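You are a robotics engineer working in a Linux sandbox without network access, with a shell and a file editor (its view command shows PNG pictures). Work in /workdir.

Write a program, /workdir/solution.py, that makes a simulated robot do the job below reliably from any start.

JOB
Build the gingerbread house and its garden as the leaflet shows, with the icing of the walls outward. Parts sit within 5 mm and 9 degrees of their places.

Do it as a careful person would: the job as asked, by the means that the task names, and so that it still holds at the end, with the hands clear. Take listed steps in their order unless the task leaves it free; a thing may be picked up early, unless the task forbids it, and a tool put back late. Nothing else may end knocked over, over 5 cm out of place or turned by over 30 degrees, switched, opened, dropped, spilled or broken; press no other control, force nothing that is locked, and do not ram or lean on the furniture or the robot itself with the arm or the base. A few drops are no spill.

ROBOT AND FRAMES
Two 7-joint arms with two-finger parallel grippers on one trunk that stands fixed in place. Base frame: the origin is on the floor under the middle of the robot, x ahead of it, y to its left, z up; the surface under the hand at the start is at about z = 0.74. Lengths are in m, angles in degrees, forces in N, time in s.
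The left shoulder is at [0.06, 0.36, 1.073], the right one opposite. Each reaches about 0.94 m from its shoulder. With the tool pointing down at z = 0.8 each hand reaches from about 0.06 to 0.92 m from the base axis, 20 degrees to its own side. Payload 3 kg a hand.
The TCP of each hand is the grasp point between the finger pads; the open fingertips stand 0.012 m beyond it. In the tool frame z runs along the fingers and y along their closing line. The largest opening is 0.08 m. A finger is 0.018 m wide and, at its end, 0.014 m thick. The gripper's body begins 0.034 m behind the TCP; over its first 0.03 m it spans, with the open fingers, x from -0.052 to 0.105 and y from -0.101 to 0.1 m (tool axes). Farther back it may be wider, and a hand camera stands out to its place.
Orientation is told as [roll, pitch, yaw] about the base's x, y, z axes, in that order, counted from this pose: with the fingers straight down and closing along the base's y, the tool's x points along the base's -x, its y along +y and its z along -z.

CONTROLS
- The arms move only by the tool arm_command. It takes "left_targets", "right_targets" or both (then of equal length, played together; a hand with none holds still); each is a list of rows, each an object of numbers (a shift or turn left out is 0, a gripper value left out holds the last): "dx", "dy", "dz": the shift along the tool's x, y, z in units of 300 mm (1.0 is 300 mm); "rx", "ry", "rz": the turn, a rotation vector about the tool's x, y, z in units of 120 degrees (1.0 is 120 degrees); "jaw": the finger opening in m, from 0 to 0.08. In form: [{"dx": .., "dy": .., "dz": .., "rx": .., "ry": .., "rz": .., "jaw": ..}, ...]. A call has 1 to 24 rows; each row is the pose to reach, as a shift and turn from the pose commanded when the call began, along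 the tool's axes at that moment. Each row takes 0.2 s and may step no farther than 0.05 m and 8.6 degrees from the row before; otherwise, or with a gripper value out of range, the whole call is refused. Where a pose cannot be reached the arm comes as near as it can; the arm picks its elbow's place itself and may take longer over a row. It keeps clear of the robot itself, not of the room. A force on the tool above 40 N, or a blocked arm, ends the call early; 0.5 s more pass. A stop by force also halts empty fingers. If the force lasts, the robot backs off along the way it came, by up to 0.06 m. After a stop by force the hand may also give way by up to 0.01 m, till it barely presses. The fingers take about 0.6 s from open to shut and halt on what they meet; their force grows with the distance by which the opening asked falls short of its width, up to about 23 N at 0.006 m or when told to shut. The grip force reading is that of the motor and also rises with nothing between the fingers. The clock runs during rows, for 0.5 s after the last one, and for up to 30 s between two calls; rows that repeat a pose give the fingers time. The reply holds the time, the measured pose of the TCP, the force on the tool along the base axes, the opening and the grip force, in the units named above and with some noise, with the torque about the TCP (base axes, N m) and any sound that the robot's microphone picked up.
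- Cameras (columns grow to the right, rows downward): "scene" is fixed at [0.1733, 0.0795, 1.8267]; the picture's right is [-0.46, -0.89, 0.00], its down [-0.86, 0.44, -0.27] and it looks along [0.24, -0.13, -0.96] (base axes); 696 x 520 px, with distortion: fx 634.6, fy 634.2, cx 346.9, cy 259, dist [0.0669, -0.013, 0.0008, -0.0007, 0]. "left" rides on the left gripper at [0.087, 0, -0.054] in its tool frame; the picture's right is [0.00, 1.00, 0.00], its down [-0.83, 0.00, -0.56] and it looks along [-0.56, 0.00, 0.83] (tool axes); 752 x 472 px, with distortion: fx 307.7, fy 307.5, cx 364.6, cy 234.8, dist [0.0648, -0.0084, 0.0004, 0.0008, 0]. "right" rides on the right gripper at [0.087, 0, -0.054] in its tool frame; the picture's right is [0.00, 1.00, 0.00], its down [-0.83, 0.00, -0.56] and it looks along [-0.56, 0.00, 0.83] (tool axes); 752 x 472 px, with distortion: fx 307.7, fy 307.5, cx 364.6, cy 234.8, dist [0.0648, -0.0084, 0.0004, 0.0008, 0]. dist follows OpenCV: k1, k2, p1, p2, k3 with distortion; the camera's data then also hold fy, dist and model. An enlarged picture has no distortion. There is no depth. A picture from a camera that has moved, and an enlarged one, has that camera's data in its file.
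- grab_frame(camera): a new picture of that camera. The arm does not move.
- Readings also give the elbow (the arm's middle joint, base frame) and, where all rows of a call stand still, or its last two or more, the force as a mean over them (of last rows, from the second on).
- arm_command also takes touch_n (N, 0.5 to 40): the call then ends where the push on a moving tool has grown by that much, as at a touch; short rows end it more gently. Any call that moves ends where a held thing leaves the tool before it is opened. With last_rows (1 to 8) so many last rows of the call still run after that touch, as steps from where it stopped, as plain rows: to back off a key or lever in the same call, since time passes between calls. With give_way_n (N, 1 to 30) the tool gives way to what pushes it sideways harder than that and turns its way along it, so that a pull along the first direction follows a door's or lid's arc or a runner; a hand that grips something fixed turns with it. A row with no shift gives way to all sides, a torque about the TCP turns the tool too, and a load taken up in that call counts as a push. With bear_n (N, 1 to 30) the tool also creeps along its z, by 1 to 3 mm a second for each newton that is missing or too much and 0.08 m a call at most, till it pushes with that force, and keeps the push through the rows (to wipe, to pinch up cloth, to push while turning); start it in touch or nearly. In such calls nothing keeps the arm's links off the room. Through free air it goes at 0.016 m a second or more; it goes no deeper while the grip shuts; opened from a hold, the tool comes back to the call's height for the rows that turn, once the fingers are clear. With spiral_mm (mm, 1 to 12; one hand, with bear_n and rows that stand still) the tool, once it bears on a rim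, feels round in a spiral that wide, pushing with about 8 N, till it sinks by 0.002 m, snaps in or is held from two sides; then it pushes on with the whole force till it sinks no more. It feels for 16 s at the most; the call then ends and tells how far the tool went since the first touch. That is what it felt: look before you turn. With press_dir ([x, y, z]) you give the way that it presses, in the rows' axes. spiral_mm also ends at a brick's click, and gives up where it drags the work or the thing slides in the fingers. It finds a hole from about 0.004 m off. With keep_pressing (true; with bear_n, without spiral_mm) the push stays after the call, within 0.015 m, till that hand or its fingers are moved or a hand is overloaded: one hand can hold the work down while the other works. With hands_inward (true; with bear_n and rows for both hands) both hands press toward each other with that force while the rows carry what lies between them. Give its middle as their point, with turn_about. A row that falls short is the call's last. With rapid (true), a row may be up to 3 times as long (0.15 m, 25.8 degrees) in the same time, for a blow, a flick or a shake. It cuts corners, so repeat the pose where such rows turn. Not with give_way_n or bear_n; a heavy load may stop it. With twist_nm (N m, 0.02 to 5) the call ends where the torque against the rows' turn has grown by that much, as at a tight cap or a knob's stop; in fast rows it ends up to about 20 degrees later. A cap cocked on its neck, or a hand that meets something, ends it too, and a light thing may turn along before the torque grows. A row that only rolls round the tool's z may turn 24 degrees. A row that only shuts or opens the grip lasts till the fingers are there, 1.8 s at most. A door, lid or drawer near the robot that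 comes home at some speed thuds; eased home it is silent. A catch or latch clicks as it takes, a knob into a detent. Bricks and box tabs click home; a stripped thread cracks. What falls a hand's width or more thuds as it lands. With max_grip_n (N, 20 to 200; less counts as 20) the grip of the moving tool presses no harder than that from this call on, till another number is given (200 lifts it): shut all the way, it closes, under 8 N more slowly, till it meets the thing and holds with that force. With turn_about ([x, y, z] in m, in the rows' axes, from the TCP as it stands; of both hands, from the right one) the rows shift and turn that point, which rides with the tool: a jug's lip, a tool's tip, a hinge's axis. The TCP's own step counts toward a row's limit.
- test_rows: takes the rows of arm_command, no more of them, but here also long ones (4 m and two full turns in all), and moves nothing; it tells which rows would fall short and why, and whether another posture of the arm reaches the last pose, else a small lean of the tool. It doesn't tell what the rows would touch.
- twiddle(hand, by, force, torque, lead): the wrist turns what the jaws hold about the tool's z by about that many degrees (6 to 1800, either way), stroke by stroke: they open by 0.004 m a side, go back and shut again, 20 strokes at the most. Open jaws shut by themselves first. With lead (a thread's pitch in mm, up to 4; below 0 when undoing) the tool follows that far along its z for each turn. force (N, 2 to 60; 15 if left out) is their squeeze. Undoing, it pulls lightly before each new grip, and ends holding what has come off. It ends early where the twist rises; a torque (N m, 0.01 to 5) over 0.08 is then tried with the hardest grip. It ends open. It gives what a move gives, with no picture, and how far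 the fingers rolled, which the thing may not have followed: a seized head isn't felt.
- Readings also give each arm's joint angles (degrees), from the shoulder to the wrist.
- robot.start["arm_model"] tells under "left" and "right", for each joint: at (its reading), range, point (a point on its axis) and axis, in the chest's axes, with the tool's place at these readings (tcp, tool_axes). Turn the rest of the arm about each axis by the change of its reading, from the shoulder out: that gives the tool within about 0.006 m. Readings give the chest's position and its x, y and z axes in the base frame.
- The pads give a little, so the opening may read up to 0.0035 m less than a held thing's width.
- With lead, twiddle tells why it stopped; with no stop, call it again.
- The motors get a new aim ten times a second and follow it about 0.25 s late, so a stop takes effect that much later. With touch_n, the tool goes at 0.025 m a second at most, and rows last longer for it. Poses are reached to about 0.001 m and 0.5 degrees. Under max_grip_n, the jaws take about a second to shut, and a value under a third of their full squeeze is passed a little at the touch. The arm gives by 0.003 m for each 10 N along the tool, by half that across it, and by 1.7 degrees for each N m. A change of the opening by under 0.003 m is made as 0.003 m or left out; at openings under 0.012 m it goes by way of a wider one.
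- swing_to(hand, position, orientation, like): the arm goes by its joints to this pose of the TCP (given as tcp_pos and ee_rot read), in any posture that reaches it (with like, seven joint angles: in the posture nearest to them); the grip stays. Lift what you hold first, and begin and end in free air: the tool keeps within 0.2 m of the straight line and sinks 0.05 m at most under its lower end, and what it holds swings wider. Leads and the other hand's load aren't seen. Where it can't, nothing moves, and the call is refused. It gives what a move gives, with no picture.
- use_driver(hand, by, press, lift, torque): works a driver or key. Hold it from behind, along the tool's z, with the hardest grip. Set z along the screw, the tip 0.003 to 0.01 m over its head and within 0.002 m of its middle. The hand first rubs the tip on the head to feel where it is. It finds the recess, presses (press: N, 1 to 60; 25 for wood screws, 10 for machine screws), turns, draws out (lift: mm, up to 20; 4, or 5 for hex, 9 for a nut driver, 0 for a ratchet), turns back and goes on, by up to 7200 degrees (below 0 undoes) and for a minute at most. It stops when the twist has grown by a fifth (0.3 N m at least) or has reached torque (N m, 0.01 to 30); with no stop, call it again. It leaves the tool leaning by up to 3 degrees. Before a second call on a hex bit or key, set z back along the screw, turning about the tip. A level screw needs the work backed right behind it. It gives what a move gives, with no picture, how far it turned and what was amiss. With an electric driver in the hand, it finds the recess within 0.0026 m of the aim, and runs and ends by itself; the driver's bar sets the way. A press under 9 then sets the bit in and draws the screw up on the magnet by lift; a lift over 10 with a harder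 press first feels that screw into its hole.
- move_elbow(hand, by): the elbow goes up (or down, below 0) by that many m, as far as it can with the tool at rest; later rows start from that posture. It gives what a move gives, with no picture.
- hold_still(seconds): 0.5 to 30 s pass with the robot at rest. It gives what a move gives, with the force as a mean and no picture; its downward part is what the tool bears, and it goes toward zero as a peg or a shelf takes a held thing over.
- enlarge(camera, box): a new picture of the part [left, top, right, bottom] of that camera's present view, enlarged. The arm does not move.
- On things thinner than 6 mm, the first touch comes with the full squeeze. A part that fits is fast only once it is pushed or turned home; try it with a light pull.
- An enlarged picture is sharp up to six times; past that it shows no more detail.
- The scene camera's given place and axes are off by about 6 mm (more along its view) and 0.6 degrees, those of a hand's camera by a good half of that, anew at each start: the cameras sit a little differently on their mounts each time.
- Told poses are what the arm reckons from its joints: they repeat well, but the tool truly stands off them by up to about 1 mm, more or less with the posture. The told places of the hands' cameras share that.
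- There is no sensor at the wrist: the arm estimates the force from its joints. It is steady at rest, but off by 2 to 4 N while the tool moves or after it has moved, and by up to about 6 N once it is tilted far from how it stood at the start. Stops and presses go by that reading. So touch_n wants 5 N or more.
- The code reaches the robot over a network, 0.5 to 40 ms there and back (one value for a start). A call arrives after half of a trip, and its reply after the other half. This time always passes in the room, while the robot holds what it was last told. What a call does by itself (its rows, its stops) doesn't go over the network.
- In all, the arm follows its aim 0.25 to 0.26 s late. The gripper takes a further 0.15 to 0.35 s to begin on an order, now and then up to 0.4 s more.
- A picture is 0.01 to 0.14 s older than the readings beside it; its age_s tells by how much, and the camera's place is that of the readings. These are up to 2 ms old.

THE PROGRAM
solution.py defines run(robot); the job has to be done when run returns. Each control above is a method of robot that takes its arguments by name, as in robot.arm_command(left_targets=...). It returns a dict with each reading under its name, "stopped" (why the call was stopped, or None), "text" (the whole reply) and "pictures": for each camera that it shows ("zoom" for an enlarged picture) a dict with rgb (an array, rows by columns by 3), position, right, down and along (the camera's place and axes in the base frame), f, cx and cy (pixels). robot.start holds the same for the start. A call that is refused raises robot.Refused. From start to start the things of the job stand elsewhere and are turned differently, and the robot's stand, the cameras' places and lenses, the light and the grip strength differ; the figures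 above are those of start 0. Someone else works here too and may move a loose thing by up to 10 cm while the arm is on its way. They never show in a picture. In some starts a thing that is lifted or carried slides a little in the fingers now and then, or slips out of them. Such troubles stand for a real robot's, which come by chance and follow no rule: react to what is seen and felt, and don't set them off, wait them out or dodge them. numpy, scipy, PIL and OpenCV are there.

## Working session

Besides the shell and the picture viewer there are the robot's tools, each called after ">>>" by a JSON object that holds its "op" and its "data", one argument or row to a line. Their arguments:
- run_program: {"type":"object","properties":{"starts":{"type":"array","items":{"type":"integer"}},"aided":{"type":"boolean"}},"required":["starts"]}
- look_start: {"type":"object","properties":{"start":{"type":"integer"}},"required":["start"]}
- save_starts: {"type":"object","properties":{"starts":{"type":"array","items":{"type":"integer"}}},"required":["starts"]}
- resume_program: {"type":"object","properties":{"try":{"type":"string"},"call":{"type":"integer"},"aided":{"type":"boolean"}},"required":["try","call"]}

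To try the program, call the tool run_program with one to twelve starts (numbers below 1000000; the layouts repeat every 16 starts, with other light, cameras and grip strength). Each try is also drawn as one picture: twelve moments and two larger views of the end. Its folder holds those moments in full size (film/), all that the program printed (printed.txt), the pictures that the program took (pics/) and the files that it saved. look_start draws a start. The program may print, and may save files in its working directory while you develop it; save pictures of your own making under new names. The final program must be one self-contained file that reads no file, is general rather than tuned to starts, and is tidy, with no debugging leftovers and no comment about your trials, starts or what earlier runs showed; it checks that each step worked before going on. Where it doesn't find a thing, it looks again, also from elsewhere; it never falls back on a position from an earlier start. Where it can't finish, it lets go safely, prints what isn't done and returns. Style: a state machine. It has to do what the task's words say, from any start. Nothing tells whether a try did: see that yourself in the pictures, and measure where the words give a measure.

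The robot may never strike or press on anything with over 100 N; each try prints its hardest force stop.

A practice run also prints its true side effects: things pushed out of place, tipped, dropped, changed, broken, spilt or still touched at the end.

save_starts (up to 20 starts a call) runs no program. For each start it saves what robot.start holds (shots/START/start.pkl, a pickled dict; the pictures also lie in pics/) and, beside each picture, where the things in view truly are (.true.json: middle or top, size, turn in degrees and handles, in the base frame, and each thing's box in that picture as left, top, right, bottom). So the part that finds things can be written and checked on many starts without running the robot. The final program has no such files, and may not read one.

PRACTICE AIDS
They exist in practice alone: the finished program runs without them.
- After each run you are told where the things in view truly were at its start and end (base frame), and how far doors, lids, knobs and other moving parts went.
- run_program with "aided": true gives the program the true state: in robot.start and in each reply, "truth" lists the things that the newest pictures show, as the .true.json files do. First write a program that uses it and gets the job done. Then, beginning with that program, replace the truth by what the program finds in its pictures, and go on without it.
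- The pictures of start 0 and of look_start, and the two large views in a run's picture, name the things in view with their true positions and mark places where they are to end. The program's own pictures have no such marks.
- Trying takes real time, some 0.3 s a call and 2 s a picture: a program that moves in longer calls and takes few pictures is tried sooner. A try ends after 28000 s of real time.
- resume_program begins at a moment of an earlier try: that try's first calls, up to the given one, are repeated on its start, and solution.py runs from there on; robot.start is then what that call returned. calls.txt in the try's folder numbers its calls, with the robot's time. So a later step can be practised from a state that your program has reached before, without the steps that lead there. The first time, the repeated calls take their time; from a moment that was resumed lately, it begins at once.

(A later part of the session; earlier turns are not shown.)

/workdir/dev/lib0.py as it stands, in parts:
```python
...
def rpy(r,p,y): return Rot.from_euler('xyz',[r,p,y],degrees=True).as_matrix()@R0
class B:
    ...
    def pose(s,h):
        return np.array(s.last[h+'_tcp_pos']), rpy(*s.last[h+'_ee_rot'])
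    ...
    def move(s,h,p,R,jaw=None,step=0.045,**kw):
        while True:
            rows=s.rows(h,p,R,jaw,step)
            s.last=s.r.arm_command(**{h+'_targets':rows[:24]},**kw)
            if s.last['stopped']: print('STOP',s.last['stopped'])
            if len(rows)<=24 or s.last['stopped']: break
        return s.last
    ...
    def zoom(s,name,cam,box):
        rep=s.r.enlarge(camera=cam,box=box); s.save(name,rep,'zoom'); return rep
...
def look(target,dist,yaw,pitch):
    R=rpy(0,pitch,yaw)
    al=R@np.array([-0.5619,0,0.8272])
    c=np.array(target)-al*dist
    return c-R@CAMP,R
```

>>> {"op": "run_program", "data": {
  "starts": [0,1,2,3,4,5,6,9],
  "aided": true
}}

```text
start 0: the program ran to its end; ended at 197 s after 143 calls; force stops 0; side effects: none; picture: runs/006_start0/film.png
truly, at the start (base frame, m): iced house base middle [0.47, -0.006, 0.75], turned -88.0 degrees; back gable middle [0.596, 0.32, 0.798], turned -91.0 degrees; front gable middle [0.54, 0.236, 0.798], turned -91.0 degrees; side wall middle [0.486, 0.332, 0.781], turned -91.0 degrees; side wall middle [0.485, 0.226, 0.781], turned -91.0 degrees; lower tree half middle [0.431, 0.332, 0.783], turned -91.0 degrees; gingerbread fence middle [0.376, 0.333, 0.767], turned -91.0 degrees; lower tree half middle [0.43, 0.226, 0.783], turned -91.0 degrees; gingerbread fence middle [0.375, 0.227, 0.767], turned -91.0 degrees; upper tree half middle [0.595, 0.208, 0.782], turned -91.0 degrees; roof panel middle [0.567, -0.263, 0.769], turned -90.0 degrees; candy cane middle [0.429, -0.249, 0.782], turned -90.0 degrees; upper tree half middle [0.541, 0.348, 0.782], turned -91.0 degrees; roof panel middle [0.599, -0.389, 0.769], turned 169.0 degrees; candy cane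 middle [0.429, -0.385, 0.782], turned -90.0 degrees; sugar stick middle [0.47, -0.175, 0.747], turned 4.0 degrees
truly, at the end (base frame, m): iced house base middle [0.481, -0.008, 0.75], turned -90.0 degrees; back gable middle [0.563, -0.008, 0.802], turned 90.0 degrees; front gable middle [0.456, -0.007, 0.801], turned -90.0 degrees; side wall middle [0.511, -0.049, 0.783], turned 0.0 degrees; side wall middle [0.516, 0.036, 0.799], turned -178.0 degrees; lower tree half middle [0.525, -0.116, 0.785], turned 90.0 degrees; gingerbread fence middle [0.391, -0.106, 0.769], turned -90.0 degrees; lower tree half middle [0.525, 0.1, 0.785], turned -90.0 degrees; gingerbread fence middle [0.392, 0.091, 0.769], turned -90.0 degrees; upper tree half middle [0.525, -0.116, 0.798], turned -180.0 degrees; roof panel middle [0.567, -0.263, 0.769], turned -90.0 degrees; candy cane middle [0.429, -0.249, 0.782], turned -90.0 degrees; upper tree half middle [0.525, 0.1, 0.798], turned 180.0 degrees; roof panel middle [0.599, -0.389, 0.769], turned 169.0 degrees; candy cane middle [0.429, -0.385, 0.782], turned -90.0 degrees; sugar stick middle [0.47, -0.175, 0.747], turned 4.0 degrees
lower tree half 114 0.0067 0.0066 0.0066 inhand [ 0. -0.  0.] 1 dz 2.7 [-1.7, 1.6, 2.6]
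   chg lower tree half 118 lower tree half [0.525, 0.1, 0.785] -90.0 0
cam [ 86.2  -0.6 -53.8] [ 86.2   0.3 -53.9] upper tree half 133 0.0066 0.0066 0.0066 inhand [ 1. -1.  0.] 0 dz 10.7 [-0.7, 0.6, 1.4]
   chg upper tree half 138 upper tree half [0.525, -0.116, 0.798] -180.0 0
cam [ 86.5  -0.9 -53.9] [ 86.1   0.4 -53.7] upper tree half 153 0.0069 0.0069 0.0067 inhand [-0. -1.  0.] 1 dz 10.0 [-0.2, -0.2, 0.9]
   chg upper tree half 159 upper tree half [0.525, 0.1, 0.798] 180.0 0
cam [ 86.9   0.9 -54. ] [ 86.8   0.9 -53.6] gingerbread fence 172 0.0069 0.0069 0.0069 inhand [-0.  0.  0.] 0 dz 2.1 [-0.9, 3.0, 2.2]
   chg gingerbread fence 179 gingerbread fence [0.391, -0.106, 0.769] -90.0 0
cam [ 86.2  -0.6 -53.6] [ 86.5  -0.7 -53.7] gingerbread fence 192 0.0067 0.0066 0.0066 inhand [-0.  1. -0.] 0 dz 3.0 [-2.5, 0.8, 1.3]
   chg gingerbread fence 197 gingerbread fence [0.392, 0.091, 0.769] -90.0 0
END
.................................................................................................................................................................................................................................................................................................................................................................................................................................................................................................................................................................................................................................................................................................................................................................................................................................................................................................................................................................................................................................................................................................................................................................................................................................................................................................................................................................................................................................................................................................................................................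...........

start 1: the program ran to its end; ended at 198 s after 143 calls; force stops 0; side effects: none; picture: runs/006_start1/film.png
truly, at the start (base frame, m): iced house base middle [0.439, 0.036, 0.75], turned -96.0 degrees; back gable middle [0.555, 0.367, 0.798], turned -90.0 degrees; front gable middle [0.5, 0.283, 0.798], turned -90.0 degrees; side wall middle [0.445, 0.378, 0.781], turned -90.0 degrees; side wall middle [0.445, 0.272, 0.781], turned -90.0 degrees; lower tree half middle [0.39, 0.378, 0.783], turned -90.0 degrees; gingerbread fence middle [0.335, 0.378, 0.767], turned -90.0 degrees; lower tree half middle [0.39, 0.272, 0.783], turned -90.0 degrees; gingerbread fence middle [0.335, 0.272, 0.767], turned -90.0 degrees; upper tree half middle [0.555, 0.255, 0.782], turned -90.0 degrees; roof panel middle [0.52, -0.216, 0.769], turned -110.0 degrees; candy cane middle [0.371, -0.204, 0.782], turned -92.0 degrees; upper tree half middle [0.5, 0.395, 0.782], turned -90.0 degrees; roof panel middle [0.505, -0.326, 0.769], turned -92.0 degrees; candy cane middle [0.367, -0.34, 0.782], turned -91.0 degrees; sugar stick middle [0.417, -0.272, 0.765], turned -92.0 degrees
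truly, at the end (base frame, m): iced house base middle [0.439, 0.036, 0.75], turned -96.0 degrees; back gable middle [0.515, 0.028, 0.8], turned 84.0 degrees; front gable middle [0.423, 0.038, 0.8], turned -96.0 degrees; side wall middle [0.465, -0.008, 0.783], turned -6.0 degrees; side wall middle [0.473, 0.075, 0.783], turned 174.0 degrees; lower tree half middle [0.471, -0.076, 0.785], turned 84.0 degrees; gingerbread fence middle [0.339, -0.052, 0.769], turned -96.0 degrees; lower tree half middle [0.494, 0.139, 0.785], turned -96.0 degrees; gingerbread fence middle [0.359, 0.143, 0.769], turned -96.0 degrees; upper tree half middle [0.47, -0.075, 0.798], turned 174.0 degrees; roof panel middle [0.52, -0.216, 0.769], turned -110.0 degrees; candy cane middle [0.371, -0.204, 0.782], turned -92.0 degrees; upper tree half middle [0.494, 0.139, 0.798], turned 174.0 degrees; roof panel middle [0.505, -0.326, 0.769], turned -92.0 degrees; candy cane middle [0.367, -0.34, 0.782], turned -91.0 degrees; sugar stick middle [0.417, -0.272, 0.765], turned -92.0 degrees
-53.8] lower tree half 118 0.0065 0.0065 0.0065 inhand [0. 0. 1.] 0 dz 3.7 [-0.7, 0.3, 0.2]
   chg lower tree half 122 lower tree half [0.494, 0.139, 0.785] -96.0 0
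cam [ 86.3  -0.4 -53.6] [ 86.4   0.8 -53.8] upper tree half 136 0.006 0.006 0.006 inhand [-0.  0. -0.] 0 dz 10.3 [-0.7, -0.4, -0.1]
   chg upper tree half 141 upper tree half [0.47, -0.075, 0.798] 174.0 0
cam [ 86.   -0.2 -53.7] [ 86.1   0.8 -53.7] upper tree half 155 0.0061 0.0061 0.0061 inhand [0. 0. 0.] 0 dz 9.5 [-1.0, 0.9, 1.9]
   chg upper tree half 162 upper tree half [0.494, 0.139, 0.798] 174.0 0
cam [ 87.2   0.  -53.6] [ 87.1   0.4 -53.9] gingerbread fence 175 0.0065 0.0063 0.0063 inhand [-0. -1. -0.] 0 dz 2.7 [0.1, -1.8, 0.5]
   chg gingerbread fence 181 gingerbread fence [0.339, -0.052, 0.769] -96.0 0
cam [ 85.9  -0.3 -53.6] [ 85.6  -0.1 -53.8] gingerbread fence 194 0.0061 0.006 0.006 inhand [-0. -1.  1.] 0 dz 2.8 [-1.7, -1.0, -1.2]
   chg gingerbread fence 198 gingerbread fence [0.359, 0.143, 0.769] -96.0 0
END
............................................................................................................................................................................................................................................................................................................................................................................................................................................................................................................................................................................................................................................................................................................................................................................................................................................................................................................................................................................................................................................................................................................................................................................................................................................................................................................................................................................................................................................................................................................................................................

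start 2: the program ran to its end; ended at 204 s after 143 calls; force stops 0; side effects: house wall0 broken; picture: runs/006_start2/film.png
truly, at the start (base frame, m): iced house base middle [0.565, -0.07, 0.75], turned -90.0 degrees; back gable middle [0.667, 0.257, 0.798], turned -92.0 degrees; front gable middle [0.609, 0.175, 0.798], turned -92.0 degrees; side wall middle [0.557, 0.271, 0.781], turned -92.0 degrees; side wall middle [0.554, 0.165, 0.781], turned -92.0 degrees; lower tree half middle [0.502, 0.273, 0.783], turned -92.0 degrees; gingerbread fence middle [0.447, 0.275, 0.767], turned -92.0 degrees; lower tree half middle [0.499, 0.167, 0.783], turned -92.0 degrees; gingerbread fence middle [0.444, 0.169, 0.767], turned -92.0 degrees; upper tree half middle [0.663, 0.145, 0.782], turned -92.0 degrees; roof panel middle [0.61, -0.321, 0.769], turned -91.0 degrees; candy cane middle [0.472, -0.303, 0.782], turned -91.0 degrees; upper tree half middle [0.613, 0.287, 0.782], turned -92.0 degrees; roof panel middle [0.607, -0.425, 0.769], turned -91.0 degrees; candy cane middle [0.469, -0.439, 0.782], turned -91.0 degrees; sugar stick middle [0.519, -0.37, 0.765], turned -91.0 degrees
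truly, at the end (base frame, m): iced house base middle [0.555, -0.071, 0.75], turned -91.0 degrees; back gable middle [0.632, -0.073, 0.8], turned 89.0 degrees; front gable middle [0.539, -0.07, 0.8], turned -91.0 degrees; side wall middle [0.583, -0.108, 0.763], turned -1.0 degrees; side wall middle [0.586, -0.03, 0.783], turned 179.0 degrees; lower tree half middle [0.596, -0.18, 0.785], turned 89.0 degrees; gingerbread fence middle [0.463, -0.167, 0.769], turned -91.0 degrees; lower tree half middle [0.601, 0.036, 0.785], turned -91.0 degrees; gingerbread fence middle [0.467, 0.029, 0.769], turned -92.0 degrees; upper tree half middle [0.597, -0.18, 0.798], turned 179.0 degrees; roof panel middle [0.61, -0.321, 0.769], turned -91.0 degrees; candy cane middle [0.472, -0.303, 0.782], turned -91.0 degrees; upper tree half middle [0.6, 0.037, 0.798], turned 179.0 degrees; roof panel middle [0.607, -0.425, 0.769], turned -91.0 degrees; candy cane middle [0.469, -0.439, 0.782], turned -91.0 degrees; sugar stick middle [0.519, -0.37, 0.765], turned -91.0 degrees
] lower tree half 118 0.0063 0.0063 0.0063 inhand [ 0.  1. -1.] 0 dz 3.2 [0.4, -2.7, -0.3]
   chg lower tree half 123 lower tree half [0.601, 0.036, 0.785] -91.0 0
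cam [ 87.1   0.3 -53.5] [ 87.   -0.9 -53.7] upper tree half 139 0.0067 0.0067 0.0067 inhand [-1.  2. -0.] 0 dz 10.2 [-0.4, -2.2, 0.6]
   chg upper tree half 145 upper tree half [0.597, -0.18, 0.798] 179.0 0
cam [ 87.2   0.6 -53.7] [ 86.9  -0.8 -54. ] upper tree half 160 0.0067 0.0067 0.0065 inhand [-1.  0. -0.] 1 dz 9.7 [-0.2, -0.4, 0.3]
   chg upper tree half 165 upper tree half [0.6, 0.037, 0.798] 179.0 0
cam [ 85.6  -0.4 -53.7] [ 85.8  -0.1 -53.6] gingerbread fence 179 0.0067 0.0065 0.0065 inhand [0. 0. 1.] 0 dz 1.9 [0.3, -1.4, 0.0]
   chg gingerbread fence 186 gingerbread fence [0.463, -0.167, 0.769] -91.0 0
cam [ 87.1   0.5 -54.1] [ 87.4   0.5 -53.8] gingerbread fence 198 0.0069 0.0069 0.0069 inhand [ 0.  1. -1.] 0 dz 3.2 [0.3, -1.7, 0.2]
   chg gingerbread fence 204 gingerbread fence [0.467, 0.029, 0.769] -92.0 0
END
............................................................................................................................................................................................................................................................................................................................................................................................................................................................................................................................................................................................................................................................................................................................................................................................................................................................................................................................................................................................................................................................................................................................................................................................................................................................................................................................................................................................................................................................................................................................................................

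start 3: the program ran to its end; ended at 194 s after 143 calls; force stops 0; side effects: none; picture: runs/006_start3/film.png
truly, at the start (base frame, m): iced house base middle [0.483, -0.002, 0.75], turned -90.0 degrees; back gable middle [0.555, 0.317, 0.798], turned -90.0 degrees; front gable middle [0.5, 0.233, 0.798], turned -90.0 degrees; side wall middle [0.445, 0.328, 0.781], turned -90.0 degrees; side wall middle [0.445, 0.222, 0.781], turned -90.0 degrees; lower tree half middle [0.39, 0.328, 0.783], turned -90.0 degrees; gingerbread fence middle [0.335, 0.328, 0.767], turned -90.0 degrees; lower tree half middle [0.39, 0.222, 0.783], turned -90.0 degrees; gingerbread fence middle [0.335, 0.222, 0.767], turned -90.0 degrees; upper tree half middle [0.555, 0.205, 0.782], turned -90.0 degrees; roof panel middle [0.529, -0.273, 0.769], turned -92.0 degrees; candy cane middle [0.392, -0.255, 0.782], turned -92.0 degrees; upper tree half middle [0.5, 0.345, 0.782], turned -90.0 degrees; roof panel middle [0.565, -0.396, 0.769], turned -95.0 degrees; candy cane middle [0.388, -0.39, 0.782], turned -91.0 degrees; sugar stick middle [0.438, -0.322, 0.765], turned -92.0 degrees
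truly, at the end (base frame, m): iced house base middle [0.483, -0.002, 0.75], turned -90.0 degrees; back gable middle [0.56, -0.002, 0.8], turned 90.0 degrees; front gable middle [0.467, -0.002, 0.8], turned -90.0 degrees; side wall middle [0.514, -0.044, 0.783], turned 0.0 degrees; side wall middle [0.513, 0.041, 0.783], turned -180.0 degrees; lower tree half middle [0.529, -0.109, 0.785], turned 90.0 degrees; gingerbread fence middle [0.393, -0.101, 0.769], turned -90.0 degrees; lower tree half middle [0.528, 0.107, 0.785], turned -90.0 degrees; gingerbread fence middle [0.393, 0.096, 0.769], turned -90.0 degrees; upper tree half middle [0.528, -0.109, 0.798], turned 180.0 degrees; roof panel middle [0.529, -0.273, 0.769], turned -92.0 degrees; candy cane middle [0.392, -0.255, 0.782], turned -92.0 degrees; upper tree half middle [0.529, 0.106, 0.798], turned 180.0 degrees; roof panel middle [0.565, -0.396, 0.769], turned -95.0 degrees; candy cane middle [0.388, -0.39, 0.782], turned -91.0 degrees; sugar stick middle [0.438, -0.322, 0.765], turned -92.0 degrees
ot
lower tree half 115 0.006 0.0059 0.0059 inhand [1. 0. 1.] 0 dz 11.8 [0.8, -1.4, 1.2]
   chg lower tree half 120 lower tree half [0.527, 0.107, 0.785] -90.0 0
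cam [ 85.7   0.1 -53.7] [ 86.4   0.8 -53.6] upper tree half 132 0.0056 0.0055 0.0055 inhand [ 1. -0.  0.] 1 dz 9.8 [2.6, 0.6, 2.6]
   chg upper tree half 138 upper tree half [0.528, -0.109, 0.798] 180.0 0
cam [ 85.8   0.5 -53.9] [ 86.6   0.5 -53.9] upper tree half 151 0.0056 0.0054 0.0054 inhand [ 1.  0. -0.] 1 dz 9.9 [-0.1, -0.3, 1.6]
   chg upper tree half 156 upper tree half [0.529, 0.106, 0.798] 180.0 0
cam [ 87.1  -0.2 -53.9] [ 87.2  -0.1 -53.7] gingerbread fence 170 0.0058 0.0056 0.0055 inhand [ 0. -1.  1.] 0 dz 2.7 [-0.5, 1.2, 2.5]
   chg gingerbread fence 177 gingerbread fence [0.393, -0.101, 0.769] -90.0 0
cam [ 85.9   0.  -53.8] [ 86.    0.4 -53.3] gingerbread fence 189 0.0062 0.0062 0.0061 inhand [ 1. -0.  1.] 0 dz 2.9 [-3.5, 0.5, 3.5]
   chg gingerbread fence 194 gingerbread fence [0.393, 0.096, 0.769] -90.0 0
END
............................................................................................................................................................................................................................................................................................................................................................................................................................................................................................................................................................................................................................................................................................................................................................................................................................................................................................................................................................................................................................................................................................................................................................................................................................................................................................................................................................................................................................................................................................................................................................

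start 4: the program ran to its end; ended at 198 s after 143 calls; force stops 0; side effects: none; picture: runs/006_start4/film.png
truly, at the start (base frame, m): iced house base middle [0.487, 0.037, 0.75], turned -94.0 degrees; back gable middle [0.555, 0.367, 0.798], turned -90.0 degrees; front gable middle [0.5, 0.283, 0.798], turned -90.0 degrees; side wall middle [0.445, 0.378, 0.781], turned -90.0 degrees; side wall middle [0.445, 0.272, 0.781], turned -90.0 degrees; lower tree half middle [0.39, 0.378, 0.783], turned -90.0 degrees; gingerbread fence middle [0.335, 0.378, 0.767], turned -90.0 degrees; lower tree half middle [0.39, 0.272, 0.783], turned -90.0 degrees; gingerbread fence middle [0.335, 0.272, 0.767], turned -90.0 degrees; upper tree half middle [0.555, 0.255, 0.782], turned -90.0 degrees; roof panel middle [0.517, -0.213, 0.769], turned -90.0 degrees; candy cane middle [0.379, -0.199, 0.782], turned -90.0 degrees; upper tree half middle [0.5, 0.395, 0.782], turned -90.0 degrees; roof panel middle [0.581, -0.334, 0.769], turned 12.0 degrees; candy cane middle [0.379, -0.335, 0.782], turned -90.0 degrees; sugar stick middle [0.427, -0.265, 0.765], turned -90.0 degrees
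truly, at the end (base frame, m): iced house base middle [0.487, 0.037, 0.75], turned -94.0 degrees; back gable middle [0.563, 0.031, 0.8], turned 86.0 degrees; front gable middle [0.471, 0.038, 0.8], turned -94.0 degrees; side wall middle [0.514, -0.008, 0.783], turned -4.0 degrees; side wall middle [0.521, 0.076, 0.783], turned 176.0 degrees; lower tree half middle [0.523, -0.074, 0.785], turned 86.0 degrees; gingerbread fence middle [0.39, -0.055, 0.769], turned -94.0 degrees; lower tree half middle [0.538, 0.141, 0.785], turned -94.0 degrees; gingerbread fence middle [0.404, 0.142, 0.769], turned -94.0 degrees; upper tree half middle [0.524, -0.075, 0.798], turned 176.0 degrees; roof panel middle [0.517, -0.213, 0.769], turned -90.0 degrees; candy cane middle [0.379, -0.199, 0.782], turned -90.0 degrees; upper tree half middle [0.538, 0.141, 0.798], turned 176.0 degrees; roof panel middle [0.581, -0.334, 0.769], turned 12.0 degrees; candy cane middle [0.379, -0.335, 0.782], turned -90.0 degrees; sugar stick middle [0.427, -0.265, 0.765], turned -90.0 degrees
 lower tree half 115 0.0066 0.0066 0.0066 inhand [-0. -1.  1.] 0 dz 3.4 [-0.5, 1.8, 1.5]
   chg lower tree half 120 lower tree half [0.538, 0.141, 0.785] -94.0 0
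cam [ 86.4   0.8 -53.6] [ 87.6   0.3 -53.9] upper tree half 135 0.0066 0.0066 0.0066 inhand [-0. -1. -0.] 0 dz 10.4 [-1.0, -0.3, 1.5]
   chg upper tree half 140 upper tree half [0.524, -0.075, 0.798] 176.0 0
cam [ 86.3   0.8 -53.7] [ 87.4  -0.3 -54. ] upper tree half 153 0.007 0.007 0.007 inhand [ 1. -1.  0.] 0 dz 9.9 [-1.0, -0.7, 1.4]
   chg upper tree half 159 upper tree half [0.538, 0.141, 0.798] 176.0 0
cam [ 86.6  -0.8 -54. ] [ 86.7  -0.8 -54.2] gingerbread fence 173 0.0073 0.007 0.007 inhand [-0.  0. -0.] 0 dz 3.4 [-2.0, -0.1, 3.3]
   chg gingerbread fence 179 gingerbread fence [0.39, -0.055, 0.769] -94.0 0
cam [ 86.7   0.7 -53.8] [ 86.4   0.5 -53.7] gingerbread fence 192 0.0066 0.0066 0.0066 inhand [-0.  1.  1.] 1 dz 3.2 [-2.2, -4.6, 1.9]
   chg gingerbread fence 198 gingerbread fence [0.404, 0.142, 0.769] -94.0 0
END
............................................................................................................................................................................................................................................................................................................................................................................................................................................................................................................................................................................................................................................................................................................................................................................................................................................................................................................................................................................................................................................................................................................................................................................................................................................................................................................................................................................................................................................................................................................................................................

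start 5: the program ran to its end; ended at 207 s after 143 calls; force stops 0; side effects: none; picture: runs/006_start5/film.png
truly, at the start (base frame, m): iced house base middle [0.42, 0.025, 0.75], turned 178.0 degrees; back gable middle [0.552, 0.348, 0.798], turned -97.0 degrees; front gable middle [0.487, 0.272, 0.798], turned -97.0 degrees; side wall middle [0.445, 0.373, 0.781], turned -97.0 degrees; side wall middle [0.431, 0.268, 0.781], turned -97.0 degrees; lower tree half middle [0.39, 0.38, 0.783], turned -97.0 degrees; gingerbread fence middle [0.336, 0.388, 0.767], turned -97.0 degrees; lower tree half middle [0.376, 0.275, 0.783], turned -97.0 degrees; gingerbread fence middle [0.322, 0.282, 0.767], turned -97.0 degrees; upper tree half middle [0.538, 0.237, 0.782], turned -97.0 degrees; roof panel middle [0.535, -0.164, 0.769], turned -85.0 degrees; candy cane middle [0.379, -0.199, 0.782], turned -90.0 degrees; upper tree half middle [0.501, 0.383, 0.782], turned -97.0 degrees; roof panel middle [0.54, -0.317, 0.769], turned 28.0 degrees; candy cane middle [0.379, -0.335, 0.782], turned -90.0 degrees; sugar stick middle [0.316, -0.112, 0.747], turned -31.0 degrees
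truly, at the end (base frame, m): iced house base middle [0.42, 0.025, 0.75], turned 178.0 degrees; back gable middle [0.417, -0.05, 0.8], turned -2.0 degrees; front gable middle [0.421, 0.041, 0.8], turned 178.0 degrees; side wall middle [0.376, -0.004, 0.783], turned -92.0 degrees; side wall middle [0.461, -0.007, 0.783], turned 88.0 degrees; lower tree half middle [0.311, -0.015, 0.785], turned -2.0 degrees; gingerbread fence middle [0.325, 0.118, 0.769], turned 178.0 degrees; lower tree half middle [0.526, -0.023, 0.785], turned 178.0 degrees; gingerbread fence middle [0.521, 0.112, 0.769], turned 178.0 degrees; upper tree half middle [0.311, -0.015, 0.798], turned 88.0 degrees; roof panel middle [0.535, -0.164, 0.769], turned -85.0 degrees; candy cane middle [0.379, -0.199, 0.782], turned -90.0 degrees; upper tree half middle [0.526, -0.023, 0.798], turned 88.0 degrees; roof panel middle [0.54, -0.317, 0.769], turned 28.0 degrees; candy cane middle [0.379, -0.335, 0.782], turned -90.0 degrees; sugar stick middle [0.316, -0.112, 0.747], turned -31.0 degrees
 lower tree half 117 0.0065 0.0065 0.0065 inhand [-0.  0.  0.] 0 dz 4.0 [-1.4, 1.2, 1.5]
   chg lower tree half 122 lower tree half [0.527, -0.022, 0.785] 178.0 0
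cam [ 85.9   0.1 -53.9] [ 87.2  -0.2 -54.2] upper tree half 139 0.0057 0.0055 0.0055 inhand [-1.  1. -0.] 0 dz 10.6 [-1.8, -0.3, 1.6]
   chg upper tree half 146 upper tree half [0.311, -0.015, 0.798] 88.0 0
cam [ 85.9   0.2 -53.9] [ 87.5   0.1 -53.8] upper tree half 163 0.0065 0.0063 0.0063 inhand [-1.  1.  0.] 0 dz 10.1 [0.4, 1.0, 2.9]
   chg upper tree half 169 upper tree half [0.526, -0.023, 0.798] 88.0 0
cam [ 87.5  -0.1 -53.7] [ 86.6  -0.8 -53.8] gingerbread fence 182 0.0065 0.0063 0.0063 inhand [-0.  0.  1.] 0 dz 2.6 [0.2, 0.6, 3.4]
   chg gingerbread fence 187 gingerbread fence [0.325, 0.118, 0.769] 178.0 0
cam [ 85.9   0.2 -53.8] [ 86.9   0.7 -53.4] gingerbread fence 201 0.0063 0.0061 0.0061 inhand [-0.  0.  0.] 0 dz 1.6 [0.4, 0.8, 2.9]
   chg gingerbread fence 207 gingerbread fence [0.521, 0.112, 0.769] 178.0 0
END
............................................................................................................................................................................................................................................................................................................................................................................................................................................................................................................................................................................................................................................................................................................................................................................................................................................................................................................................................................................................................................................................................................................................................................................................................................................................................................................................................................................................................................................................................................................................................................

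start 6: the program ran to its end; ended at 198 s after 143 calls; force stops 0; side effects: none; picture: runs/006_start6/film.png
truly, at the start (base frame, m): iced house base middle [0.584, -0.016, 0.75], turned -91.0 degrees; back gable middle [0.654, 0.319, 0.798], turned -88.0 degrees; front gable middle [0.602, 0.233, 0.798], turned -88.0 degrees; side wall middle [0.544, 0.326, 0.781], turned -88.0 degrees; side wall middle [0.548, 0.22, 0.781], turned -88.0 degrees; lower tree half middle [0.489, 0.324, 0.783], turned -88.0 degrees; gingerbread fence middle [0.434, 0.322, 0.767], turned -88.0 degrees; lower tree half middle [0.493, 0.218, 0.783], turned -88.0 degrees; gingerbread fence middle [0.438, 0.216, 0.767], turned -88.0 degrees; upper tree half middle [0.658, 0.207, 0.782], turned -88.0 degrees; roof panel middle [0.616, -0.272, 0.769], turned -89.0 degrees; candy cane middle [0.477, -0.259, 0.782], turned -89.0 degrees; upper tree half middle [0.598, 0.345, 0.782], turned -88.0 degrees; roof panel middle [0.663, -0.387, 0.769], turned 150.0 degrees; candy cane middle [0.479, -0.395, 0.782], turned -89.0 degrees; sugar stick middle [0.526, -0.325, 0.765], turned -89.0 degrees
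truly, at the end (base frame, m): iced house base middle [0.584, -0.016, 0.75], turned -91.0 degrees; back gable middle [0.659, -0.017, 0.8], turned 89.0 degrees; front gable middle [0.568, -0.016, 0.8], turned -91.0 degrees; side wall middle [0.613, -0.058, 0.783], turned -1.0 degrees; side wall middle [0.615, 0.026, 0.783], turned 179.0 degrees; lower tree half middle [0.626, -0.125, 0.785], turned 89.0 degrees; gingerbread fence middle [0.492, -0.112, 0.769], turned -91.0 degrees; lower tree half middle [0.63, 0.091, 0.785], turned -91.0 degrees; gingerbread fence middle [0.496, 0.084, 0.769], turned -91.0 degrees; upper tree half middle [0.626, -0.125, 0.798], turned 179.0 degrees; roof panel middle [0.616, -0.272, 0.769], turned -89.0 degrees; candy cane middle [0.477, -0.259, 0.782], turned -89.0 degrees; upper tree half middle [0.63, 0.092, 0.798], turned 179.0 degrees; roof panel middle [0.663, -0.387, 0.769], turned 150.0 degrees; candy cane middle [0.479, -0.395, 0.782], turned -89.0 degrees; sugar stick middle [0.526, -0.325, 0.765], turned -89.0 degrees
4 -53.8] lower tree half 116 0.0065 0.0065 0.0065 inhand [ 1.  2. -0.] 0 dz 3.1 [-0.7, -1.9, 1.0]
   chg lower tree half 121 lower tree half [0.63, 0.091, 0.785] -91.0 0
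cam [ 85.8   0.4 -53.6] [ 86.6   0.9 -53.8] upper tree half 135 0.007 0.007 0.007 inhand [-0.  1. -0.] 0 dz 10.4 [0.9, 0.7, 1.9]
   chg upper tree half 141 upper tree half [0.626, -0.125, 0.798] 179.0 0
cam [ 86.1   0.2 -53.8] [ 86.7   0.9 -53.9] upper tree half 154 0.0065 0.0065 0.0065 inhand [-0.  1.  0.] 0 dz 10.2 [-0.1, 1.7, 1.4]
   chg upper tree half 159 upper tree half [0.63, 0.092, 0.798] 179.0 0
cam [ 87.4  -0.2 -53.6] [ 87.3  -0.3 -53.8] gingerbread fence 173 0.007 0.0067 0.0067 inhand [0. 0. 1.] 0 dz 2.5 [1.1, 0.5, 1.2]
   chg gingerbread fence 181 gingerbread fence [0.492, -0.112, 0.769] -91.0 0
cam [ 85.9   0.1 -53.8] [ 85.9   0.1 -54. ] gingerbread fence 193 0.0067 0.0067 0.0067 inhand [ 0.  0. -0.] 0 dz 1.8 [0.6, 0.0, 1.1]
   chg gingerbread fence 198 gingerbread fence [0.496, 0.084, 0.769] -91.0 0
END
............................................................................................................................................................................................................................................................................................................................................................................................................................................................................................................................................................................................................................................................................................................................................................................................................................................................................................................................................................................................................................................................................................................................................................................................................................................................................................................................................................................................................................................................................................................................................................

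start 9: the program ran to its end; ended at 198 s after 143 calls; force stops 0; side effects: none; picture: runs/006_start9/film.png
truly, at the start (base frame, m): iced house base middle [0.425, -0.02, 0.75], turned 14.0 degrees; back gable middle [0.546, 0.319, 0.798], turned -89.0 degrees; front gable middle [0.493, 0.233, 0.798], turned -89.0 degrees; side wall middle [0.435, 0.327, 0.781], turned -89.0 degrees; side wall middle [0.438, 0.221, 0.781], turned -89.0 degrees; lower tree half middle [0.38, 0.325, 0.783], turned -89.0 degrees; gingerbread fence middle [0.325, 0.324, 0.767], turned -89.0 degrees; lower tree half middle [0.383, 0.219, 0.783], turned -89.0 degrees; gingerbread fence middle [0.328, 0.218, 0.767], turned -89.0 degrees; upper tree half middle [0.548, 0.207, 0.782], turned -89.0 degrees; roof panel middle [0.51, -0.274, 0.769], turned -92.0 degrees; candy cane middle [0.373, -0.255, 0.782], turned -92.0 degrees; upper tree half middle [0.49, 0.345, 0.782], turned -89.0 degrees; roof panel middle [0.527, -0.395, 0.769], turned 14.0 degrees; candy cane middle [0.369, -0.391, 0.782], turned -92.0 degrees; sugar stick middle [0.419, -0.323, 0.765], turned -92.0 degrees
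truly, at the end (base frame, m): iced house base middle [0.425, -0.02, 0.75], turned 14.0 degrees; back gable middle [0.407, 0.054, 0.8], turned -166.0 degrees; front gable middle [0.428, -0.036, 0.8], turned 14.0 degrees; side wall middle [0.457, 0.019, 0.783], turned 104.0 degrees; side wall middle [0.377, -0.001, 0.783], turned -76.0 degrees; lower tree half middle [0.519, 0.049, 0.785], turned -166.0 degrees; gingerbread fence middle [0.542, -0.083, 0.769], turned 13.0 degrees; lower tree half middle [0.31, -0.003, 0.785], turned 14.0 degrees; gingerbread fence middle [0.351, -0.132, 0.769], turned 14.0 degrees; upper tree half middle [0.519, 0.049, 0.798], turned -75.0 degrees; roof panel middle [0.51, -0.274, 0.769], turned -92.0 degrees; candy cane middle [0.373, -0.255, 0.782], turned -92.0 degrees; upper tree half middle [0.31, -0.002, 0.798], turned -76.0 degrees; roof panel middle [0.527, -0.395, 0.769], turned 14.0 degrees; candy cane middle [0.369, -0.391, 0.782], turned -92.0 degrees; sugar stick middle [0.419, -0.323, 0.765], turned -92.0 degrees
wer tree half 112 0.0059 0.0059 0.0059 inhand [-1.  0.  0.] 0 dz 2.5 [2.3, -0.9, 0.7]
   chg lower tree half 117 lower tree half [0.31, -0.003, 0.785] 14.0 0
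cam [ 86.7   0.5 -53.8] [ 86.5   0.7 -54.2] upper tree half 130 0.0053 0.0053 0.0049 inhand [-0. -1. -0.] 0 dz 10.3 [-3.1, -1.0, 1.4]
   chg upper tree half 134 upper tree half [0.519, 0.049, 0.798] -75.0 0
cam [ 86.6   0.8 -53.7] [ 86.6   0.9 -53.4] upper tree half 148 0.0049 0.0046 0.0046 inhand [-0.  1.  0.] 1 dz 9.9 [-2.4, -1.9, 1.9]
   chg upper tree half 153 upper tree half [0.31, -0.002, 0.798] -76.0 0
cam [ 86.7  -1.2 -53.9] [ 87.5   0.1 -54.1] gingerbread fence 169 0.0056 0.0056 0.0053 inhand [-0. -0.  0.] 0 dz 1.8 [-1.7, -0.1, 1.0]
   chg gingerbread fence 175 gingerbread fence [0.542, -0.083, 0.769] 13.0 0
cam [ 86.7   1.2 -53.9] [ 86.   -0.2 -53.7] gingerbread fence 191 0.0059 0.0059 0.0059 inhand [-1. -0.  0.] 0 dz 2.6 [-2.0, -1.3, 0.4]
   chg gingerbread fence 198 gingerbread fence [0.351, -0.132, 0.769] 14.0 0
END
............................................................................................................................................................................................................................................................................................................................................................................................................................................................................................................................................................................................................................................................................................................................................................................................................................................................................................................................................................................................................................................................................................................................................................................................................................................................................................................................................................................................................................................................................................................................................................
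```

```bash
cd /workdir; for s in 0 2; do echo == $s; head -c 2300 runs/006_start$s/printed.txt | cut -c1-210; echo; done; echo; grep -h inhand runs/006_start*/printed.txt | sed 's/.*inhand//' | awk '{print $0}' | grep -E '[3-9]\.[] ].*dz|[0-9][0-9]\..*dz' ; grep -h STOP runs/006_start*/printed.txt | cut -c1-60 | sort | uniq -c
```

```text
== 0
cam [ 86.6   0.6 -53.7] [ 86.5  -1.2 -53.9] back gable 20 0.007 0.007 0.007 inhand [-0. -0. -0.] 0 dz 2.9 [0.2, 1.4, 1.3]
   chg back gable 25 back gable [0.546, -0.003, 0.8] 92.0 0
cam [ 86.1  -0.6 -54. ] [ 86.5  -0.8 -53.9] front gable 37 0.0066 0.0066 0.0066 inhand [0. 0. 1.] 0 dz 3.0 [-0.7, 0.9, 0.6]
   chg front gable 42 front gable [0.454, -0.006, 0.8] -88.0 0
cam [ 86.7   0.5 -53.9] [ 86.    0.2 -53.7] side wall 58 0.0067 0.0067 0.0067 inhand [-0.  0.  0.] 0 dz 2.9 [0.7, 2.4, 2.3]
   chg side wall 63 side wall [0.502, -0.047, 0.783] 2.0 0
cam [ 86.3  -0.8 -53.8] [ 85.8   0.4 -53.7] side wall 75 0.0061 0.0059 0.0061 inhand [20.  0. 10.] 43 dz 1.4 [-7.6, 0.3, 2.6]
   chg side wall 82 iced house base [0.481, -0.008, 0.75] -90.0 0
   chg side wall 82 back gable [0.564, -0.008, 0.801] 90.0 9
   chg side wall 82 front gable [0.456, -0.007, 0.8] -90.0 11
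   chg side wall 82 side wall [0.511, -0.049, 0.783] 0.0 0
   chg side wall 82 side wall [0.516, 0.036, 0.795] -178.0 45
cam [ 86.4  -1.1 -53.8] [ 87.    0.9 -53.7] STOP stopped in row 4 (left hand): the force on the tool changed by as much as was asked; the commanded pose now lies on the row's line, as far along as the tool got
lower tree half 96 0.007 0.007 0.007 inhand [ 0. -1.  0.] 0 dz 9.6 [-0.7, 1.3, 0.7]
   chg lower tree half 102 side wall [0.516, 0.036, 0.798] -178.0 48
   chg lower tree half 102 lower tree half [0.525, -0.116, 0.785] 90.0 0
cam [ 86.1  -0.9 -53.7] [ 86.5  -0.8 -53.8] lower tree half 114 0.0067 0.0066 0.0066 inhand [ 0. -0.  0.] 1 dz 2.7 [-1.7, 1.6, 2.6]
   chg lower tree half 118 lower tree half [0.525, 0.1, 0.785] -90.0 0
cam [ 86.2  -0.6 -53.8] [ 86.2   0.3 -53.9] upper tree half 133 0.0066 0.0066 0.0066 inhand [ 1. -1.  0.] 0 dz 10.7 [-0.7, 0.6, 1.4]
   chg upper tree half 138 upper tree half [0.525, -0.116, 0.798] -180.0 0
cam [ 86.5  -0.9 -53.9] [ 86.1   0.4 -53.7] upper tree half 153 0.0069 0.0069 0.0067 inhand [-0. -1.  0.] 1 dz 10.0 [-0.2, -0.2, 0.9]
   chg upper tree half 159 upper tree half [0.525, 0.1, 0.798] 180.0 0
cam [ 86.9   0.9 -54. ] [ 86.8   0.9 -53.6] gingerbread fence 172 0.0069 0.0069 0.0069 inhand [-0.  0.  0.] 0 dz 2.1 [-0.9, 3.0, 2.2]
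   chg gingerbread fence 179 gingerbread fence [0.391, -0.106, 0.769] -90.0 0
cam [ 86.2  -0.6 -53.6] [ 86.5  -0.7 -53.7] ging

== 2
cam [ 86.   -0.1 -53.8] [ 87.1   0.2 -54. ] back gable 23 0.0067 0.0067 0.0067 inhand [-0.  0. -1.] 1 dz 1.9 [-0.1, -1.9, -0.6]
   chg back gable 28 back gable [0.641, -0.07, 0.8] 90.0 0
cam [ 87.6   0.2 -53.4] [ 87.3   0.4 -53.6] front gable 40 0.0069 0.0069 0.0069 inhand [ 0. -1.  1.] 0 dz 2.3 [-0.1, -1.4, -1.1]
   chg front gable 45 front gable [0.549, -0.07, 0.8] -90.0 0
cam [ 85.8  -0.3 -53.6] [ 86.9  -0.3 -53.7] STOP stopped in row 3 (left hand): the force on the tool changed by as much as was asked; the commanded pose now lies on the row's line, as far along as the tool got
side wall 62 0.0059 0.0055 0.0063 inhand [-25. -10.   3.] 51 dz 20.5 [3.1, -2.2, 0.8]
   chg side wall 68 iced house base [0.555, -0.071, 0.75] -91.0 0
   chg side wall 68 back gable [0.632, -0.073, 0.8] 89.0 0
   chg side wall 68 front gable [0.539, -0.07, 0.8] -91.0 0
   chg side wall 68 side wall [0.583, -0.108, 0.763] -1.0 90
cam [ 87.2   0.2 -53.8] [ 86.8  -0.5 -53.4] side wall 81 0.0063 0.0063 0.0063 inhand [-1. -0.  0.] 1 dz 2.4 [1.5, -2.4, -0.7]
   chg side wall 86 side wall [0.586, -0.03, 0.783] 179.0 0
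cam [ 87.5   0.1 -53.6] [ 86.   -0.2 -53.4] lower tree half 100 0.0067 0.0065 0.0065 inhand [ 0.  1. -0.] 0 dz 2.9 [-0.1, -4.6, -0.1]
   chg lower tree half 106 lower tree half [0.596, -0.18, 0.785] 89.0 0
cam [ 87.2   0.3 -53.8] [ 87.5   0.2 -53.6] lower tree half 118 0.0063 0.0063 0.0063 inhand [ 0.  1. -1.] 0 dz 3.2 [0.4, -2.7, -0.3]
   chg lower tree half 123 lower tree half [0.601, 0.036, 0.785] -91.0 0
cam [ 87.1   0.3 -53.5] [ 87.   -0.9 -53.7] upper tree half 139 0.0067 0.0067 0.0067 inhand [-1.  2. -0.] 0 dz 10.2 [-0.4, -2.2, 0.6]
   chg upper tree half 145 upper tree half [0.597, -0.18, 0.798] 179.0 0
cam [ 87.2   0.6 -53.7] [ 86.9  -0.8 -54. ] upper tree half 160 0.0067 0.0067 0.0065 inhand [-1.  0. -0.] 1 dz 9.7 [-0.2, -0.4, 0.3]
   chg upper tree half 165 upper tree half [0.6, 0.037, 0.798] 179.0 0
cam [ 85.6  -0.4 -53.7] [ 85.8  -0.1 -53.6] gingerbread fence 179 0.0067 0.0065 0.0065 inhand [0. 0. 1.] 0 dz 1.9 [0.3, -1.4, 0.0]
   chg gingerbread fence 186 gingerbread fence [0.463, -0.167, 0.769] -91.0 0
cam [ 87.1   0.5 -54.1] [ 87.4   0.5 -53.8] gingerbread fence 198 0.0069 0.0069 0.0069 inhand [ 0.  1. -1.] 0 dz 3.2 [0.3, -1.7, 0.2]
   chg gingerbread fence 204


 [20.  0. 10.] 43 dz 1.4 [-7.6, 0.3, 2.6]
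 [-25. -10.   3.] 51 dz 20.5 [3.1, -2.2, 0.8]
 [-1.  0. -4.] 0 dz 4.6 [2.4, 0.0, 2.7]
 [ 0. -0. -3.] 0 dz 3.7 [-0.5, -1.5, 1.8]
      1 cam [ 85.8   0.1 -53.7] [ 86.9   0.8 -53.4] STOP stopped in 
      1 cam [ 85.8  -0.3 -53.6] [ 86.9  -0.3 -53.7] STOP stopped in 
      1 cam [ 85.9   0.1 -53.7] [ 85.8   0.2 -53.6] STOP stopped in 
      1 cam [ 86.    0.1 -53.9] [ 86.4  -0.9 -53.6] STOP stopped in 
      1 cam [ 86.4  -1.1 -53.8] [ 87.    0.9 -53.7] STOP stopped in 
```

View /workdir/runs/006_start2/film.png

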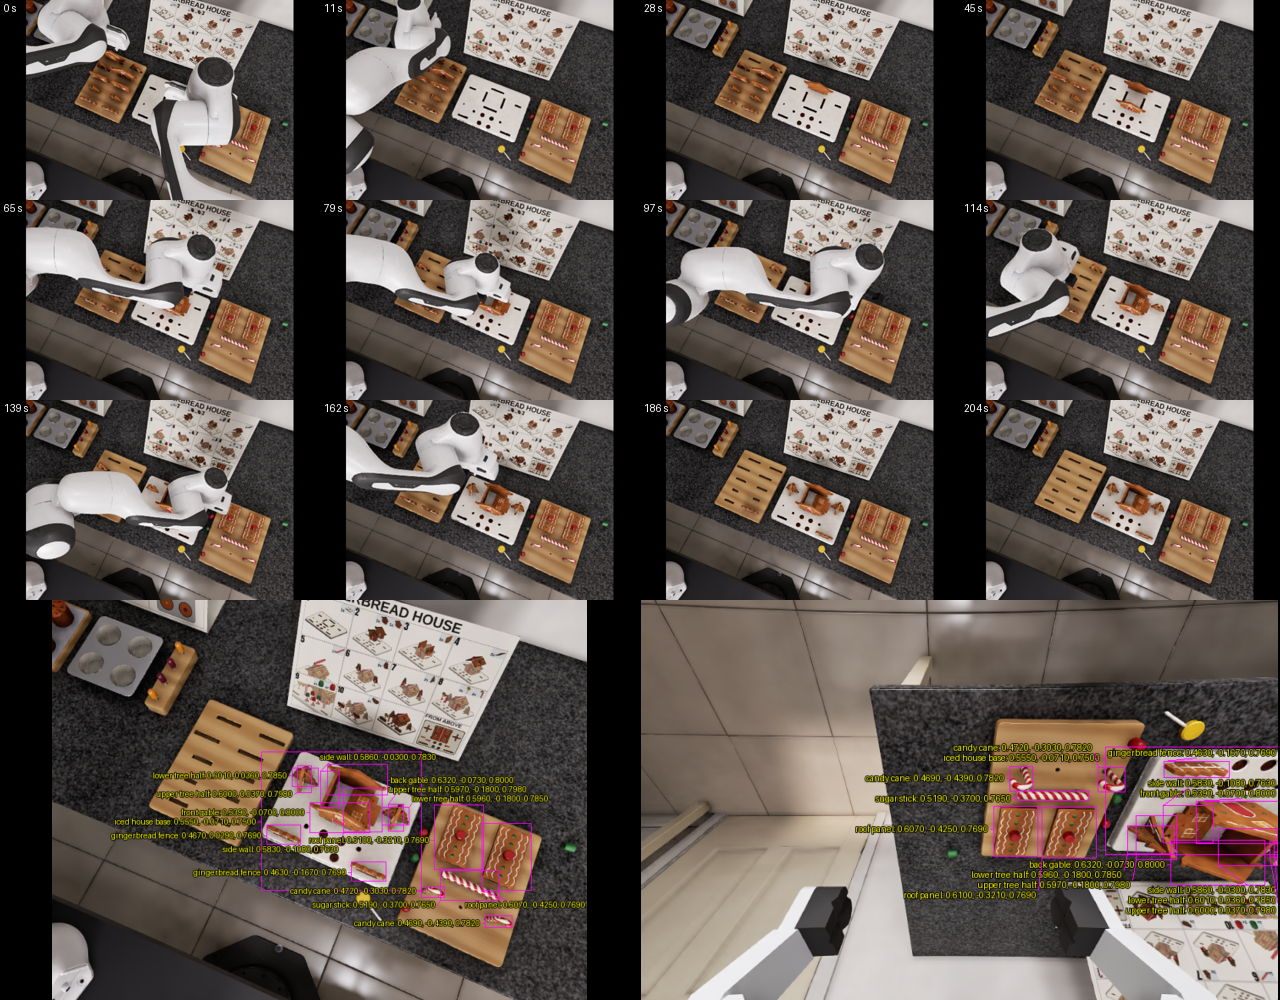

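```bash
cd /workdir; grep -E 'inhand.*-[34]\.\]' runs/006_start*/printed.txt | cut -c1-200
cat dev/lib0.py > solution.py; cat >> solution.py <<'E'
def run(robot):
    b=B(robot); log=[]
    b.move('left',[0.35,0.55,1.1],rpy(0,0,0))
    rng=np.random.default_rng(0)
    k=0
    for i in range(24):
        yaw=-60+i*9; pitch=[0,30,10,-5][i%4]; d=[0.19,0.24,0.21][i%3]
        p,R=look([0.487+rng.uniform(-.03,.03),0.037+rng.uniform(-.03,.03),0.76],d,yaw,pitch)
        r=b.move('right',p,R); a=np.array(r['right_tcp_pos'])
        r=b.last=robot.hold_still(seconds=0.5)
        rep=robot.grab_frame(camera='right')
        z=robot.enlarge(camera='right',box=[126,60,626,374]) if i<6 else None
        log.append(dict(cmd=(p,R),first=a,rep={k:v for k,v in r.items() if k!='pictures'},p=rep['pictures']['right'],z=z and z['pictures']['zoom']))
    pickle.dump(log,open('kin.pkl','wb'))
    f=open('steps.txt','w')
    for d in [0,0,0.3,0.3,0.3,-0.3,-0.3,1,1,-1,-1,0,0,5,-5,0]:
        a=np.array(b.last['right_tcp_pos']); R=b.pose('right')[1]
        r=b.last=robot.arm_command(right_targets=[dict(dx=d/300)])
        print(d,((np.array(r['right_tcp_pos'])-a)@R*1000).round(1),r['right_ee_rot'],r['right_wrist_force'],file=f)
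    for w in (0.08,0.05,0.02):
        b.last=robot.arm_command(right_targets=[dict(jaw=w)]); print(w,b.last['right_grip_width'],b.last['clock'],file=f)
        b.zoom(f'fing{int(w*1000)}','right',[150,200,600,472])
    print(robot.test_rows(right_targets=[dict(dz=-0.1)]),file=f)
    f.close()
E
```

```text
runs/006_start6/printed.txt:cam [ 87.3  -0.2 -53.8] [ 86.7   0.9 -53.7] side wall 61 0.0062 0.0062 0.0057 inhand [-1.  0. -4.] 0 dz 4.6 [2.4, 0.0, 2.7]
runs/006_start9/printed.txt:cam [ 86.6   0.8 -53.5] [ 86.2   1.1 -54. ] side wall 71 0.0049 0.0046 0.0042 inhand [ 0. -0. -3.] 0 dz 3.7 [-0.5, -1.5, 1.8]
```

>>> {"op": "run_program", "data": {
  "starts": [4]
}}

```text
start 4: the program ran to its end; ended at 74 s after 102 calls; force stops 0; side effects: none; picture: runs/007_start4/film.png
truly, at the start (base frame, m): iced house base middle [0.487, 0.037, 0.75], turned -94.0 degrees; back gable middle [0.555, 0.367, 0.798], turned -90.0 degrees; front gable middle [0.5, 0.283, 0.798], turned -90.0 degrees; side wall middle [0.445, 0.378, 0.781], turned -90.0 degrees; side wall middle [0.445, 0.272, 0.781], turned -90.0 degrees; lower tree half middle [0.39, 0.378, 0.783], turned -90.0 degrees; gingerbread fence middle [0.335, 0.378, 0.767], turned -90.0 degrees; lower tree half middle [0.39, 0.272, 0.783], turned -90.0 degrees; gingerbread fence middle [0.335, 0.272, 0.767], turned -90.0 degrees; upper tree half middle [0.555, 0.255, 0.782], turned -90.0 degrees; roof panel middle [0.517, -0.213, 0.769], turned -90.0 degrees; candy cane middle [0.379, -0.199, 0.782], turned -90.0 degrees; upper tree half middle [0.5, 0.395, 0.782], turned -90.0 degrees; roof panel middle [0.581, -0.334, 0.769], turned 12.0 degrees; candy cane middle [0.379, -0.335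, 0.782], turned -90.0 degrees; sugar stick middle [0.427, -0.265, 0.765], turned -90.0 degrees
truly, at the end (base frame, m): iced house base middle [0.487, 0.037, 0.75], turned -94.0 degrees; back gable middle [0.555, 0.367, 0.798], turned -90.0 degrees; front gable middle [0.5, 0.283, 0.798], turned -90.0 degrees; side wall middle [0.445, 0.378, 0.781], turned -90.0 degrees; side wall middle [0.445, 0.272, 0.781], turned -90.0 degrees; lower tree half middle [0.39, 0.378, 0.783], turned -90.0 degrees; gingerbread fence middle [0.335, 0.378, 0.767], turned -90.0 degrees; lower tree half middle [0.39, 0.272, 0.783], turned -90.0 degrees; gingerbread fence middle [0.335, 0.272, 0.767], turned -90.0 degrees; upper tree half middle [0.555, 0.255, 0.782], turned -90.0 degrees; roof panel middle [0.517, -0.213, 0.769], turned -90.0 degrees; candy cane middle [0.379, -0.199, 0.782], turned -90.0 degrees; upper tree half middle [0.5, 0.395, 0.782], turned -90.0 degrees; roof panel middle [0.581, -0.334, 0.769], turned 12.0 degrees; candy cane middle [0.379, -0.335, 0.782], turned -90.0 degrees; red gumdrop middle [0.5, -0.127, 0.75], turned 8.0 degrees
```

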